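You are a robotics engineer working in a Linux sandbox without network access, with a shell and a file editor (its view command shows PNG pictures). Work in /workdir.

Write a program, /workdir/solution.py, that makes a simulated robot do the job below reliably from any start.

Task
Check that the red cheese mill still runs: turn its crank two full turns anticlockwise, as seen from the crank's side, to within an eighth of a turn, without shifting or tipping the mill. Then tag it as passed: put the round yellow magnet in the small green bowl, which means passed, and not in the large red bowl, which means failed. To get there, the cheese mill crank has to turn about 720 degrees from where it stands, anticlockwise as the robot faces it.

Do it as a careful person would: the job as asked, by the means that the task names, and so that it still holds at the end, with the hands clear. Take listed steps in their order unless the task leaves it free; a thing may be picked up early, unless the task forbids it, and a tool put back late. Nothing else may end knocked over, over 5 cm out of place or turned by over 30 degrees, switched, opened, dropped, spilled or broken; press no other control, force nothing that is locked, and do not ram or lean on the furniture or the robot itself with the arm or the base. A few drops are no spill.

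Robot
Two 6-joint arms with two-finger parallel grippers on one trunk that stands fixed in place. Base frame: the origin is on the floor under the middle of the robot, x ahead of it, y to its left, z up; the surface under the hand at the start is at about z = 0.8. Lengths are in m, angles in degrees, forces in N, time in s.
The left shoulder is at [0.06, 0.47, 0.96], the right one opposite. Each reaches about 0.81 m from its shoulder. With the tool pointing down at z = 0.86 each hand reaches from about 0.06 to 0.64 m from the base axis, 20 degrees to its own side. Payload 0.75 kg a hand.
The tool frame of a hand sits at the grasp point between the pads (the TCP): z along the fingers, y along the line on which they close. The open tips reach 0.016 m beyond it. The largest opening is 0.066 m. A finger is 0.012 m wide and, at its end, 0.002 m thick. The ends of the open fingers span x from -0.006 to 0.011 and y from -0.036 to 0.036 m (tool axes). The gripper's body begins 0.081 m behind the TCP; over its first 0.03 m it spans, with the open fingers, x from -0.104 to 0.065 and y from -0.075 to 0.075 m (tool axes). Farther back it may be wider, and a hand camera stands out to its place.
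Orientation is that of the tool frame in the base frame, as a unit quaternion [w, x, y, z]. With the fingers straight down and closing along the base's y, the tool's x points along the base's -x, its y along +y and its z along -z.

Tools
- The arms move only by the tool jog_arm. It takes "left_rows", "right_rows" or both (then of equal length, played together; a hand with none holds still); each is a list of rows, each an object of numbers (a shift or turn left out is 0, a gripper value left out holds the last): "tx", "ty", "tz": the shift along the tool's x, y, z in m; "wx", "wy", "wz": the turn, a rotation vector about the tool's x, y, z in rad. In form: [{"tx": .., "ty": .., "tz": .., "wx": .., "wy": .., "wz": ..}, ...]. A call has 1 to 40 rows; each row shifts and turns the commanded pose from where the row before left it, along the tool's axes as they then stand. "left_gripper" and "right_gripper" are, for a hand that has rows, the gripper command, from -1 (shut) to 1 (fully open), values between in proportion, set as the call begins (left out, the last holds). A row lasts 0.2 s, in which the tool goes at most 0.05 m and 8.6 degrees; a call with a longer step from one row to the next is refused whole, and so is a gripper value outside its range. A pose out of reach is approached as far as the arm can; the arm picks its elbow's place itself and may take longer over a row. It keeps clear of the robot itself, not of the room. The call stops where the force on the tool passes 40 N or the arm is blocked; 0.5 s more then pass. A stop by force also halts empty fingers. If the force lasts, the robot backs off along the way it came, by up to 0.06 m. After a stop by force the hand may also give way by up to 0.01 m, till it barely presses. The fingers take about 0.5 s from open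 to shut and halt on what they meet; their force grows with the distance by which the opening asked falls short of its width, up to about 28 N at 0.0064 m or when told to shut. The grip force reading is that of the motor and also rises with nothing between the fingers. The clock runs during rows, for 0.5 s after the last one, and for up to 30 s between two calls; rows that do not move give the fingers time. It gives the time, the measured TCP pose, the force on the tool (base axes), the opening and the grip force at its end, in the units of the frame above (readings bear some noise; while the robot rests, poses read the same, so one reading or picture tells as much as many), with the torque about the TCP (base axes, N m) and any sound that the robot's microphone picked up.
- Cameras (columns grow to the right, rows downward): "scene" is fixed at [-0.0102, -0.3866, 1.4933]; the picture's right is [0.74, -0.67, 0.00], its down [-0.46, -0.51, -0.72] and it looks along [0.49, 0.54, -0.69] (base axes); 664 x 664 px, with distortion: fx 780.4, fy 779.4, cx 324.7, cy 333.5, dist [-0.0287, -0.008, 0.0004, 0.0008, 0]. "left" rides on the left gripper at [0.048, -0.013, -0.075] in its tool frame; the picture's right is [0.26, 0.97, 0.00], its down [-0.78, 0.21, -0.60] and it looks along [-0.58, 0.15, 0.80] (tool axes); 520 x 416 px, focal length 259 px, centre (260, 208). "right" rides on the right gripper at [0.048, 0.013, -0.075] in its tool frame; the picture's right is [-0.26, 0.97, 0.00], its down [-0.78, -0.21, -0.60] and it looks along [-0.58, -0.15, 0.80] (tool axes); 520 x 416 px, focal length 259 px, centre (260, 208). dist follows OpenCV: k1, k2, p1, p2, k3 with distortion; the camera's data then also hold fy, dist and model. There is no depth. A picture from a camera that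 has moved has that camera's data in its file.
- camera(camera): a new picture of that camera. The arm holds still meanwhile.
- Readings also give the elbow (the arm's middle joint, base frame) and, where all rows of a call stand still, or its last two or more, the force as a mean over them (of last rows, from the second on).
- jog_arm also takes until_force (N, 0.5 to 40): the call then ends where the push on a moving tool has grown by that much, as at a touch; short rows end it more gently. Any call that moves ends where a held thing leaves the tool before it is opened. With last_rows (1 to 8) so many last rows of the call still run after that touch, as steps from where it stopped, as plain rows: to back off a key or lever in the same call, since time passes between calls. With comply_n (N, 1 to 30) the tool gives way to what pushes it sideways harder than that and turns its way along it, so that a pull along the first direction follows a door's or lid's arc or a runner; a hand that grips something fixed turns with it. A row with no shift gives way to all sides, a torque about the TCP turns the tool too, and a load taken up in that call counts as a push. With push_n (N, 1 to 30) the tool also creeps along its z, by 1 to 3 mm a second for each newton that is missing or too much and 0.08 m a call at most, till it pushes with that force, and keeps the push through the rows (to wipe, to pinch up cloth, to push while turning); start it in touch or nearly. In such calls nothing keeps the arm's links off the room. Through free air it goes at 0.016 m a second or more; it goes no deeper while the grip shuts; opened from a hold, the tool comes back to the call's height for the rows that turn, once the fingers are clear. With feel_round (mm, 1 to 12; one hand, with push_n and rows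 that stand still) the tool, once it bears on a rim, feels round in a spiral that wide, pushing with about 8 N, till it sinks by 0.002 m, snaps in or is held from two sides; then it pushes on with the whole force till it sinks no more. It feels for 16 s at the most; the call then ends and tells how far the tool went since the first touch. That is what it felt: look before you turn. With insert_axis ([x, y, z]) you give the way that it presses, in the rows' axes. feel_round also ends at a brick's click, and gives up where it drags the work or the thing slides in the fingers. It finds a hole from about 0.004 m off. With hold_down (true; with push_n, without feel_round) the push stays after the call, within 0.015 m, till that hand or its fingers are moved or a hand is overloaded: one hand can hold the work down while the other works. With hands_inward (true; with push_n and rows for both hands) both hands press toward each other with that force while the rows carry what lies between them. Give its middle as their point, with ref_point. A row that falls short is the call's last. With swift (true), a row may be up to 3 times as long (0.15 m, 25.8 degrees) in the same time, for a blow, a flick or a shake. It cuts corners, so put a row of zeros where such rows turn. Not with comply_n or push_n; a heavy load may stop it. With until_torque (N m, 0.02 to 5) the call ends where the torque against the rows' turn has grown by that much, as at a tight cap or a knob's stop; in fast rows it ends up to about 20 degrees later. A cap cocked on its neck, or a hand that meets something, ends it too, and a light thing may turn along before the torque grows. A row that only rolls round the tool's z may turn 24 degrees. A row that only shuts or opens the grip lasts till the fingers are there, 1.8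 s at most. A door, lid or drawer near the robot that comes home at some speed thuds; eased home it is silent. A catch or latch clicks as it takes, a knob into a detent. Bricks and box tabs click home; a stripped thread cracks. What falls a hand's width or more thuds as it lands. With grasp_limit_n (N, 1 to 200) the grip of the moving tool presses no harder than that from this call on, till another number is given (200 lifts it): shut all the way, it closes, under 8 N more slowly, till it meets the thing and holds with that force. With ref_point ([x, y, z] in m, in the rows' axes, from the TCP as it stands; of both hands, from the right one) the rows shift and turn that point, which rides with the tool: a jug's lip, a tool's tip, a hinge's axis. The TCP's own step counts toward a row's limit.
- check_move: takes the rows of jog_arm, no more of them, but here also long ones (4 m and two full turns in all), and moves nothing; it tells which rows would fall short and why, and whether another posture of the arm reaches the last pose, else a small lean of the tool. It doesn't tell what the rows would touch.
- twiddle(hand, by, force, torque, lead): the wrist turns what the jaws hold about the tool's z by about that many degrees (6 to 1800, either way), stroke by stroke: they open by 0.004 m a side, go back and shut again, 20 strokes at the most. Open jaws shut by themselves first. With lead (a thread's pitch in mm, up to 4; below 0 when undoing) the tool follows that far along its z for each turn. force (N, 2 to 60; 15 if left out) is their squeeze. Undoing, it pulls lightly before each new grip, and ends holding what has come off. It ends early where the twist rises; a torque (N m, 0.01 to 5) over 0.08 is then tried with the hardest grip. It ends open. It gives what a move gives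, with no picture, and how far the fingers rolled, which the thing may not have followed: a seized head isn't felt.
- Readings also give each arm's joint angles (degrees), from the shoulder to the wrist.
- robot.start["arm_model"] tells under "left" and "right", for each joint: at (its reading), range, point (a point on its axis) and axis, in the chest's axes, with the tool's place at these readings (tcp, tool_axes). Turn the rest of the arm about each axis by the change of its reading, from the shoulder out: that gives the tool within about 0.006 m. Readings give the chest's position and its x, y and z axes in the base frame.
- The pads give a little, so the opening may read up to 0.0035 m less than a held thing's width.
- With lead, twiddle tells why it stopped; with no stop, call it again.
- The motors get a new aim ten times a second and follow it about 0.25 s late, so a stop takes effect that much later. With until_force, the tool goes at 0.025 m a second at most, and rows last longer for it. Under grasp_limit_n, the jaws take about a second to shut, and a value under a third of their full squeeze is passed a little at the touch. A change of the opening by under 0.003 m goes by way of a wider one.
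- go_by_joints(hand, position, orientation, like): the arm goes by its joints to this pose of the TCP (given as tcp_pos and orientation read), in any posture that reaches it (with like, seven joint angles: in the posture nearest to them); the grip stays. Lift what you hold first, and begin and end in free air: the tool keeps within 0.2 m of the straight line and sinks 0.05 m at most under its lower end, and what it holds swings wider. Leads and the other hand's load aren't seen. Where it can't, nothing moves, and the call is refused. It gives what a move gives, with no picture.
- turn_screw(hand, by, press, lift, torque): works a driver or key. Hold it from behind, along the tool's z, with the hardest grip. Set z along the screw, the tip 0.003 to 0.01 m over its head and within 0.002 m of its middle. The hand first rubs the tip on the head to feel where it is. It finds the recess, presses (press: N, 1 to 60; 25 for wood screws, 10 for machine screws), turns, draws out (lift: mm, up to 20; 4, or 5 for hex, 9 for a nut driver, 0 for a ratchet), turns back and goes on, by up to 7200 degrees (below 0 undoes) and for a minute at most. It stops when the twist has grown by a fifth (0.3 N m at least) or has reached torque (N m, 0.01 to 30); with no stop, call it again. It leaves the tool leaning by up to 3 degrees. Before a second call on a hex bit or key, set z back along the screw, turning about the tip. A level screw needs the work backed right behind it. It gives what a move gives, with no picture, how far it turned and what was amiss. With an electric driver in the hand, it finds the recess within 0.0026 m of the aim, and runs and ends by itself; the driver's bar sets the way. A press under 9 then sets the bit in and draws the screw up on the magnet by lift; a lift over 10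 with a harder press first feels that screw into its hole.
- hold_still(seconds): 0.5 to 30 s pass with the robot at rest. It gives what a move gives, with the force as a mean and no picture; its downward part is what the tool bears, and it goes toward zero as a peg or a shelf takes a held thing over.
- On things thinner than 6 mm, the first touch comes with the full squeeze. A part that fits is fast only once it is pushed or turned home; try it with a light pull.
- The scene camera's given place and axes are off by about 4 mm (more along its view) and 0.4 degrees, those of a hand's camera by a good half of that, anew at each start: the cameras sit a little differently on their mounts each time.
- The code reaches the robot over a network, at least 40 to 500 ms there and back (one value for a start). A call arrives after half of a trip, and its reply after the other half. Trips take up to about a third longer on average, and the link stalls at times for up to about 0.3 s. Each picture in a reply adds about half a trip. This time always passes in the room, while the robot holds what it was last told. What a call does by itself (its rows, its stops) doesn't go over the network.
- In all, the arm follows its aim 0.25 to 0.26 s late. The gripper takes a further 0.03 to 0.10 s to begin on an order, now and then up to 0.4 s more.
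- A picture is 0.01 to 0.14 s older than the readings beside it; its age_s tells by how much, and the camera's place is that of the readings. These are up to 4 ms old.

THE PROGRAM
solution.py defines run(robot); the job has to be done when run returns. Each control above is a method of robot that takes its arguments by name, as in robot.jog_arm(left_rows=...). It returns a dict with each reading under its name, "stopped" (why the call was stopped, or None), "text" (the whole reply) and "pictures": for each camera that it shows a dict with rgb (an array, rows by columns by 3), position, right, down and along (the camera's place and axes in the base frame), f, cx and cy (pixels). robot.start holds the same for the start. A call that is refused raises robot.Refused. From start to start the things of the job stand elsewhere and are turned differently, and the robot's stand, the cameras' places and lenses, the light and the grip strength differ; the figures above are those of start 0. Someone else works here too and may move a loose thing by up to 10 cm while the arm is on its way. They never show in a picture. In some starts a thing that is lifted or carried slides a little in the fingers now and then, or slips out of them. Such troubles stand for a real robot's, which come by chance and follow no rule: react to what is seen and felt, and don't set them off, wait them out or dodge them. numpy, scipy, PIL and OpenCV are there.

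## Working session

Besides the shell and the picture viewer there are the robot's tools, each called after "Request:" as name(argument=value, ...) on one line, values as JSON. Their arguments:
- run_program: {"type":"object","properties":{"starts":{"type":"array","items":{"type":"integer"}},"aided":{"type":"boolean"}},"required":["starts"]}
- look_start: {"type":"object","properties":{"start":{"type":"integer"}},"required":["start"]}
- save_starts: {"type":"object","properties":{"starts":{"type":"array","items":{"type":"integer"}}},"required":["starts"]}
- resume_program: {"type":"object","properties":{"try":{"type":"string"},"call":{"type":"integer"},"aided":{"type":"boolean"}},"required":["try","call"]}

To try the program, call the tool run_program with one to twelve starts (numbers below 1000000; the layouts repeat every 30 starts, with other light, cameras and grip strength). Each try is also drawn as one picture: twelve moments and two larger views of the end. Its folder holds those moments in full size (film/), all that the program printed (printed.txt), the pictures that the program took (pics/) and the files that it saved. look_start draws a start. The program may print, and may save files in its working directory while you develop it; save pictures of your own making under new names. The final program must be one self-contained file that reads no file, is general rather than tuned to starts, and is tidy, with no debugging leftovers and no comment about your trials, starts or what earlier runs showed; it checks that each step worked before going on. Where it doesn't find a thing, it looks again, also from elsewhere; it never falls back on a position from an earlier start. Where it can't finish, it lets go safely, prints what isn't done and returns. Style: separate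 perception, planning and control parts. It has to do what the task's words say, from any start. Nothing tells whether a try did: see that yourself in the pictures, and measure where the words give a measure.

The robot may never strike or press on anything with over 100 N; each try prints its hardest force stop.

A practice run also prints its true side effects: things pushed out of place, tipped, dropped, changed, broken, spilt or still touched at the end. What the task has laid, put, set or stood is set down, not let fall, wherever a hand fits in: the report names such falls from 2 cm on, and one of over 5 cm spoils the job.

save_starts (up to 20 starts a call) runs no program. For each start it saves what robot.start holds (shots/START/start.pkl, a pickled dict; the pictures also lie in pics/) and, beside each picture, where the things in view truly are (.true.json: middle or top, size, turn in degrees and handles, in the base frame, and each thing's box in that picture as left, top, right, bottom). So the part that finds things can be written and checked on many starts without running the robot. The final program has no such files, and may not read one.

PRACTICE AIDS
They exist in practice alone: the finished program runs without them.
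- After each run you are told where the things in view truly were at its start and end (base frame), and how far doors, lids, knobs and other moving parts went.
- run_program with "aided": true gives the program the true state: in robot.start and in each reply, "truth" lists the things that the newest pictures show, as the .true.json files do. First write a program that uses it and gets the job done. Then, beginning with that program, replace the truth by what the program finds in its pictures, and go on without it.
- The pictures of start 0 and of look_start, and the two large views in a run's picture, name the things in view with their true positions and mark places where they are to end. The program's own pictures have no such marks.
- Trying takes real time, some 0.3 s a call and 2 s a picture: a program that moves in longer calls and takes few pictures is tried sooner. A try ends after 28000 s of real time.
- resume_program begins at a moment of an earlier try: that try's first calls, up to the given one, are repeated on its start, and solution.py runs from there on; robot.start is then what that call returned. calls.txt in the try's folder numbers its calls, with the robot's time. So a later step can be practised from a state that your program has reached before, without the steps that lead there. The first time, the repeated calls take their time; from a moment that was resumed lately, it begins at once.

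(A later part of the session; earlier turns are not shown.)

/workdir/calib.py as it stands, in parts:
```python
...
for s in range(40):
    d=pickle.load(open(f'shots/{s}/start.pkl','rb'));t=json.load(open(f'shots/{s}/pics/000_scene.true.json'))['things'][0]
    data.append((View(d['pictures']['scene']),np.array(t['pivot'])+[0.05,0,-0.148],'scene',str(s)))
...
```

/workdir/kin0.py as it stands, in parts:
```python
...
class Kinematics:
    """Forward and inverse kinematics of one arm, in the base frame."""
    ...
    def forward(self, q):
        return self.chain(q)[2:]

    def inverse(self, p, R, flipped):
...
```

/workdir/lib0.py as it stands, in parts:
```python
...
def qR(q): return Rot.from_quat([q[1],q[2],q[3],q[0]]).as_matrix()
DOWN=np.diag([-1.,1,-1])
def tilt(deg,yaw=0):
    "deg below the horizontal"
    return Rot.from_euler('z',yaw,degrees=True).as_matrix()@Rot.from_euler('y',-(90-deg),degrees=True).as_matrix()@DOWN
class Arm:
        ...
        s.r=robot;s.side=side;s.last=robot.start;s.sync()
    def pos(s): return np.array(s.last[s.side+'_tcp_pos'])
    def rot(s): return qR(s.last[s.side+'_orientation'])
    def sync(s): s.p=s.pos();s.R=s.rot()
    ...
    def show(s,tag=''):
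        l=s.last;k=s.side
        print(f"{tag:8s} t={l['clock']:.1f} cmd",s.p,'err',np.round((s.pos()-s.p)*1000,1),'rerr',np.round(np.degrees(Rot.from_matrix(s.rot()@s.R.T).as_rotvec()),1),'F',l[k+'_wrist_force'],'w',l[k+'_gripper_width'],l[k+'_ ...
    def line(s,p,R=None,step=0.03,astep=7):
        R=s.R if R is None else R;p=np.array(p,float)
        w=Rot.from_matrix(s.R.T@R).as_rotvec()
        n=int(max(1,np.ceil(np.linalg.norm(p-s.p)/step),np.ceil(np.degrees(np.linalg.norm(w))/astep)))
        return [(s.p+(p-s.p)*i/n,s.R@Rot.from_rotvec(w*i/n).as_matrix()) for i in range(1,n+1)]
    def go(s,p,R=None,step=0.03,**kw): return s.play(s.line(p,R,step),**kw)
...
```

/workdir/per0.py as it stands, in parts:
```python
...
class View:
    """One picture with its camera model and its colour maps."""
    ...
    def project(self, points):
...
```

View /workdir/v.png

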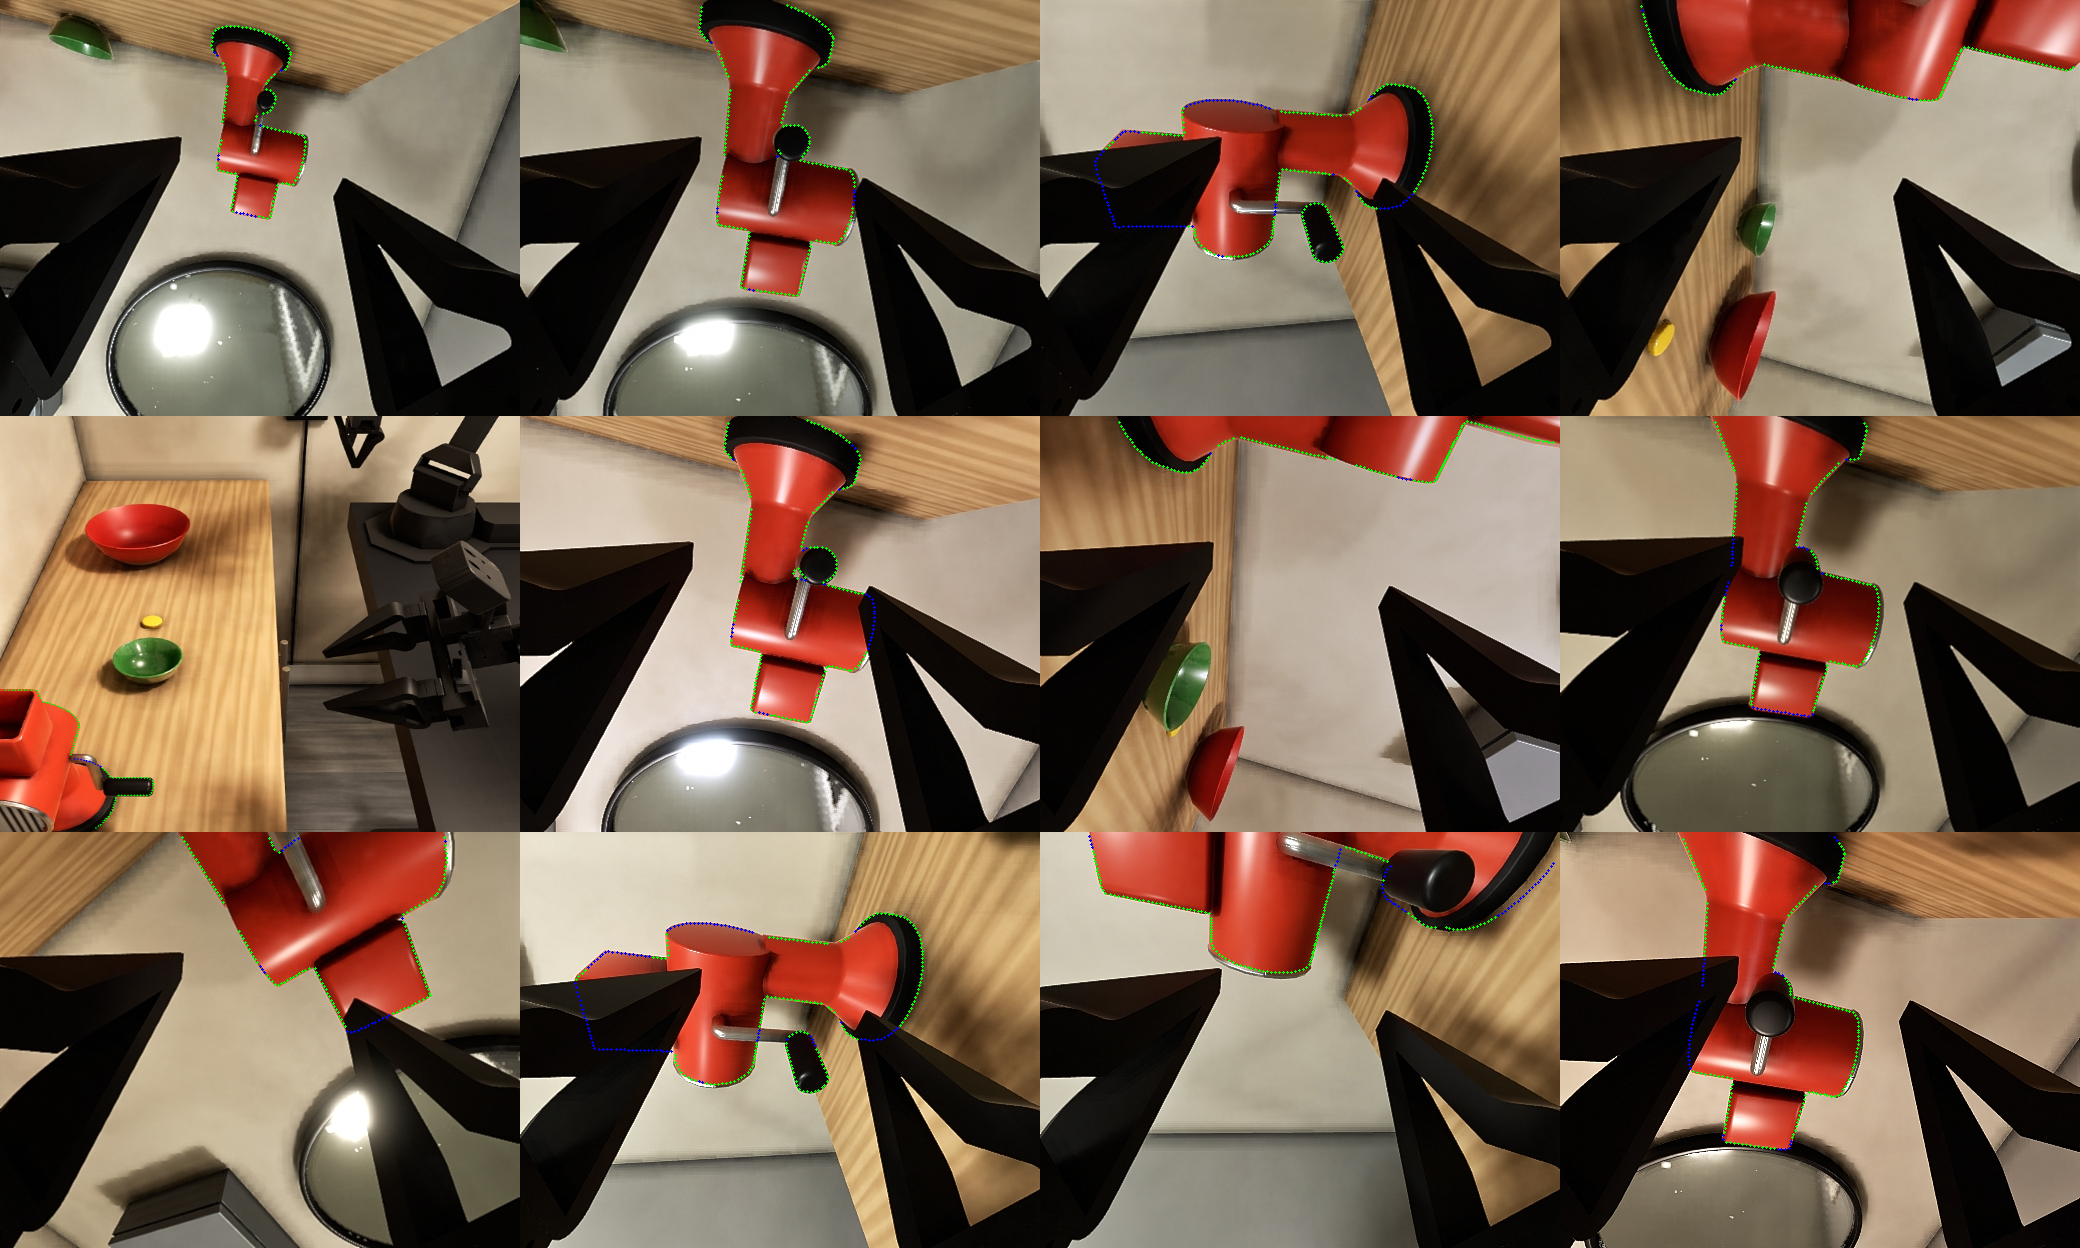

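```bash
cd /workdir; cat > t.py <<'E'
exec(open('lib0.py').read());exec(open('kin0.py').read());exec(open('per0.py').read())
ims=[]
def grid(v,p,R,plane,im,s,o):
    for a in np.arange(-0.16,0.1601,0.02):
        for z in np.arange(-0.2,0.021,0.02):
            q=[a,0,z] if plane==0 else [0,a,z]
            u=(v.project(p+R@q)[0]-o)*s
            if abs(a)<0.141: cv2.circle(im,tuple(u.astype(int)),2,(0,255,255) if abs(a)>1e-6 and abs(z)>1e-6 else (0,0,255),-1)
for s,side in ((3,'right'),(30,'right'),(9,'right')):
    d=pickle.load(open(f'shots/{s}/start.pkl','rb'));v=View(d['pictures']['scene'])
    p=np.array(d[side+'_tcp_pos']);R=qR(d[side+'_orientation'])
    c=v.project(p-R[:,2]*0.08)[0];o=c-190
    M=np.array([[1.7,0,-o[0]*1.7],[0,1.7,-o[1]*1.7]])
    im=cv2.warpAffine((255*(v.rgb[...,::-1]/255.)**0.55).astype(np.uint8),M,(646,646),flags=cv2.INTER_CUBIC)
    grid(v,p,R,0 if s!=9 else 1,im,1.7,o);ims.append(im)
e=[e for e in pickle.load(open('runs/006_start16/log.pkl','rb')) if e['tag']=='c90_-90'][0]
im=cv2.resize((255*(e['pic']['rgb'][...,::-1]/255.)**0.5).astype(np.uint8),None,fx=1.55,fy=1.553)
for x in range(0,520,50): cv2.putText(im,str(x),(int(x*1.55),12),0,0.4,(255,0,0),1);cv2.line(im,(int(x*1.55),0),(int(x*1.55),646),(255,200,0),1)
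for y in range(0,416,50): cv2.putText(im,str(y),(0,int(y*1.553)),0,0.4,(255,0,0),1);cv2.line(im,(0,int(y*1.553)),(806,int(y*1.553)),(255,200,0),1)
top=np.hstack([ims[0],ims[1],np.zeros((646,160,3),np.uint8)]);cv2.imwrite('v.png',np.vstack([top,np.hstack([ims[2],im[:646,:806]])]))
E
python3 t.py
```

```text
(no output)
```

View /workdir/v.png

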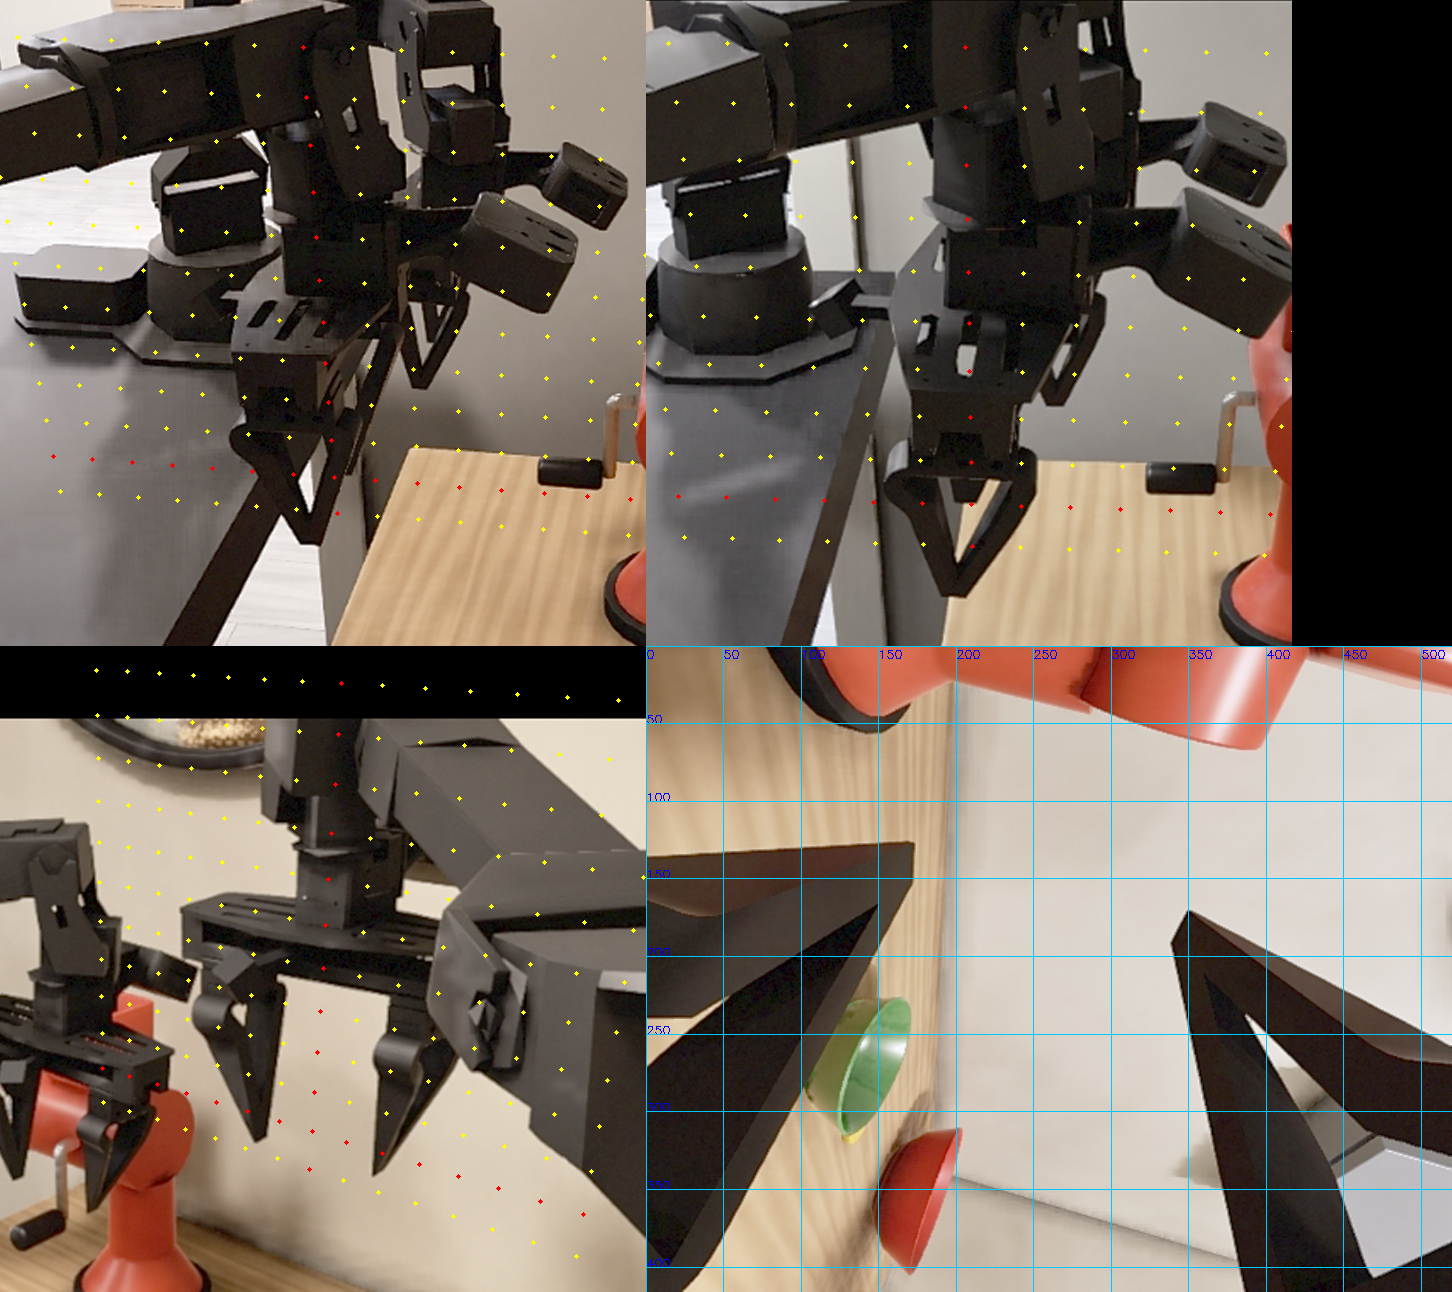

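```bash
cd /workdir; cat > exp.py <<'E'
def run(robot):
    import io,contextlib
    rng=np.random.default_rng(int(robot.start['left_tcp_pos'][0]*1e4));log=[]
    with contextlib.redirect_stdout(io.StringIO()):
        L=Arm(robot,'left');Rr=Arm(robot,'right')
        Rr.go([0.22,-0.35,1.08],DOWN);L.go([0.2,0.25,1.12],DOWN)
        K=Kinematics(robot.start,'left')
        p=np.array([0.28,0.15,1.06]);R=tilt(25)
        q=K.inverse(p,R,True);qq=Rot.from_matrix(R).as_quat()
        L.last=robot.go_by_joints(hand='left',position=list(p),orientation=[qq[3],*qq[:3]],like=[q[0],q[1],0,*q[2:]]);L.p,L.R=p,R
        for A,p0,R0,fl in ((L,[0.33,0.15,0.97],tilt(10),True),(Rr,[0.45,-0.2,0.97],tilt(65,30),False)):
            K=Kinematics(robot.start,A.side);q0=K.inverse(np.array(p0),R0,fl);q=q0
            for i in range(30):
                if i%10<6: q=q0+rng.uniform(-1,1,6)*[5,5,5,12,12,25]
                else: q=q+dq if i%10>6 else q+(dq:=rng.choice([-1,1],6)*0.8)
                A.go(*K.forward(q));log.append((A.side,q,np.array(A.last[A.side+'_joint angles'])[K.JOINTS],A.last['clock']))
            A.go(p0,R0)
    pickle.dump(log,open('log.pkl','wb'))
E
cat lib0.py kin0.py exp.py > solution.py
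```

```text
(no output)
```

Request:
run_program(starts=[5,14,29], aided=true)

```text
start 5: the program ran to its end; ended at 99 s after 65 calls; force stops 0; side effects: none; picture: runs/007_start5/film.png
truly, at the start (base frame, m): cheese mill crank middle [0.532, 0.15, 0.9], turned to -0.0 degrees (shut 0.0, open 360.0); fridge magnet middle [0.438, -0.01, 0.804], turned 157.0 degrees; ramekin middle [0.585, -0.004, 0.821], turned 78.0 degrees; rotary cheese mill middle [0.61, 0.144, 0.923], turned 180.0 degrees
truly, at the end (base frame, m): cheese mill crank middle [0.532, 0.15, 0.9], turned to -0.0 degrees (shut 0.0, open 360.0); fridge magnet middle [0.438, -0.01, 0.804], turned 157.0 degrees; ramekin middle [0.585, -0.004, 0.821], turned 78.0 degrees; mixing bowl middle [0.59, -0.328, 0.836], turned 90.0 degrees; rotary cheese mill middle [0.61, 0.144, 0.923], turned 180.0 degrees
truly, parts that move: cheese mill crank turns from 0 (shut) to 360 (open) degrees: -0 at the start, -0 to -0 on the way, -0 at the end

start 14: the program ran to its end; ended at 88 s after 65 calls; force stops 0; side effects: none; picture: runs/007_start14/film.png
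truly, at the start (base frame, m): cheese mill crank middle [0.532, 0.15, 0.9], turned to -0.0 degrees (shut 0.0, open 360.0); fridge magnet middle [0.487, -0.14, 0.804], turned 39.0 degrees; ramekin middle [0.681, -0.155, 0.821], turned 108.0 degrees; rotary cheese mill middle [0.61, 0.144, 0.923], turned 180.0 degrees; mixing bowl middle [0.59, -0.327, 0.836], turned 90.0 degrees
truly, at the end (base frame, m): cheese mill crank middle [0.532, 0.15, 0.9], turned to -0.0 degrees (shut 0.0, open 360.0); fridge magnet middle [0.487, -0.14, 0.804], turned 39.0 degrees; ramekin middle [0.681, -0.155, 0.821], turned 108.0 degrees; mixing bowl middle [0.59, -0.327, 0.836], turned 90.0 degrees; rotary cheese mill middle [0.61, 0.144, 0.923], turned 180.0 degrees
truly, parts that move: cheese mill crank turns from 0 (shut) to 360 (open) degrees: -0 at the start, -0 to -0 on the way, -0 at the end

start 29: the program ran to its end; ended at 84 s after 65 calls; force stops 0; side effects: none; picture: runs/007_start29/film.png
truly, at the start (base frame, m): cheese mill crank middle [0.532, 0.15, 0.9], turned to -0.0 degrees (shut 0.0, open 360.0); fridge magnet middle [0.419, -0.214, 0.804], turned -160.0 degrees; ramekin middle [0.595, -0.099, 0.821], turned -100.0 degrees; rotary cheese mill middle [0.61, 0.144, 0.923], turned 180.0 degrees; mixing bowl middle [0.59, -0.441, 0.836], turned 90.0 degrees
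truly, at the end (base frame, m): cheese mill crank middle [0.532, 0.15, 0.9], turned to -0.0 degrees (shut 0.0, open 360.0); fridge magnet middle [0.419, -0.214, 0.804], turned -160.0 degrees; ramekin middle [0.595, -0.099, 0.821], turned -100.0 degrees; rotary cheese mill middle [0.61, 0.144, 0.923], turned 180.0 degrees; mixing bowl middle [0.59, -0.441, 0.836], turned 90.0 degrees
truly, parts that move: cheese mill crank turns from 0 (shut) to 360 (open) degrees: -0 at the start, -0 to -0 on the way, -0 at the end
```

```bash
cd /workdir; cat > t.py <<'E'
import pickle,numpy as np,glob
np.set_printoptions(precision=2,suppress=True,linewidth=200)
for f in sorted(glob.glob('runs/007_*/log.pkl')):
    log=pickle.load(open(f,'rb'))
    for side in ('left','right'):
        qc=np.array([l[1] for l in log if l[0]==side]);qr=np.array([l[2] for l in log if l[0]==side])
        e=(qc-qr)[1:];d=np.diff(qr,axis=0);out=[]
        for j in range(6):
            a=e[d[:,j]>0.5,j];b=e[d[:,j]<-0.5,j]
            out.append(f'{(a.mean()-b.mean())/2:.2f}/{(a.mean()+b.mean())/2:+.2f}(sd {a.std():.2f},{b.std():.2f})')
        print(f[5:16],side,*out)
print(np.c_[np.diff(qc,axis=0),e][:10])
E
python3 t.py
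```

```text
007_start14 left 0.24/-0.08(sd 0.11,0.09) 1.02/-1.01(sd 0.11,0.12) 0.45/-0.29(sd 0.11,0.09) 0.21/-0.26(sd 0.17,0.15) 0.18/-0.10(sd 0.16,0.21) 0.22/-0.08(sd 0.17,0.16)
007_start14 right 0.17/-0.04(sd 0.08,0.11) 1.00/-0.36(sd 0.09,0.10) 0.49/+0.09(sd 0.15,0.21) 0.24/-0.06(sd 0.30,0.23) 0.29/-0.38(sd 0.19,0.13) 0.36/-0.08(sd 0.22,0.28)
007_start29 left 0.13/+0.02(sd 0.10,0.09) 0.99/-0.97(sd 0.14,0.18) 0.45/-0.39(sd 0.21,0.20) 0.18/-0.16(sd 0.19,0.22) 0.33/-0.21(sd 0.22,0.13) 0.21/-0.04(sd 0.09,0.16)
007_start29 right 0.14/+0.05(sd 0.17,0.10) 1.01/-0.36(sd 0.13,0.10) 0.46/+0.13(sd 0.16,0.20) 0.23/-0.22(sd 0.19,0.35) 0.25/-0.30(sd 0.26,0.12) 0.20/+0.02(sd 0.38,0.21)
007_start5/ left 0.23/-0.03(sd 0.13,0.09) 0.98/-1.00(sd 0.28,0.18) 0.57/-0.39(sd 0.20,0.07) 0.31/-0.26(sd 0.15,0.16) 0.23/-0.07(sd 0.12,0.28) 0.24/-0.15(sd 0.20,0.10)
007_start5/ right 0.17/+0.10(sd 0.14,0.12) 1.06/-0.34(sd 0.10,0.19) 0.49/-0.10(sd 0.11,0.29) 0.18/-0.61(sd 0.20,0.29) 0.36/-0.05(sd 0.21,0.32) 0.21/+0.30(sd 0.25,0.21)
[[  2.44  -5.14   1.61   8.67   5.74   8.1    0.43  -1.61   0.48  -0.3    0.17   0.77]
 [ -8.42   0.17   4.24 -18.47 -13.76  -5.9    0.02  -1.24   0.32  -1.37  -0.19   0.47]
 [  7.68   3.84   2.34   3.43  -1.87  32.34   0.4    0.8    0.26  -0.74  -0.06   0.81]
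 [  0.21   2.99  -8.42  -0.61   3.42 -31.02   0.3    0.69  -0.56  -0.84  -0.14  -0.01]
 [ -5.03   0.39   0.78   8.02   4.83  27.56  -0.03   0.58   0.42  -0.52   0.29   0.65]
 [  0.8   -0.8   -0.8   -0.8   -0.8   -0.8    0.47  -0.22  -0.28  -0.92  -0.11   0.25]
 [  0.8   -0.8   -0.8   -0.8   -0.8   -0.8    0.17  -1.02  -0.18  -0.42  -0.61  -0.15]
 [  0.8   -0.8   -0.8   -0.8   -0.8   -0.8    0.27  -1.72  -0.38  -0.72  -0.31  -0.05]
 [  0.8   -0.8   -0.8   -0.8   -0.8   -0.8    0.47  -1.52  -0.48  -1.02  -0.31   0.35]
 [ -3.94   2.36   7.52   2.15  11.24   6.81   0.03   0.64   0.45  -0.67   0.23   0.76]]
```

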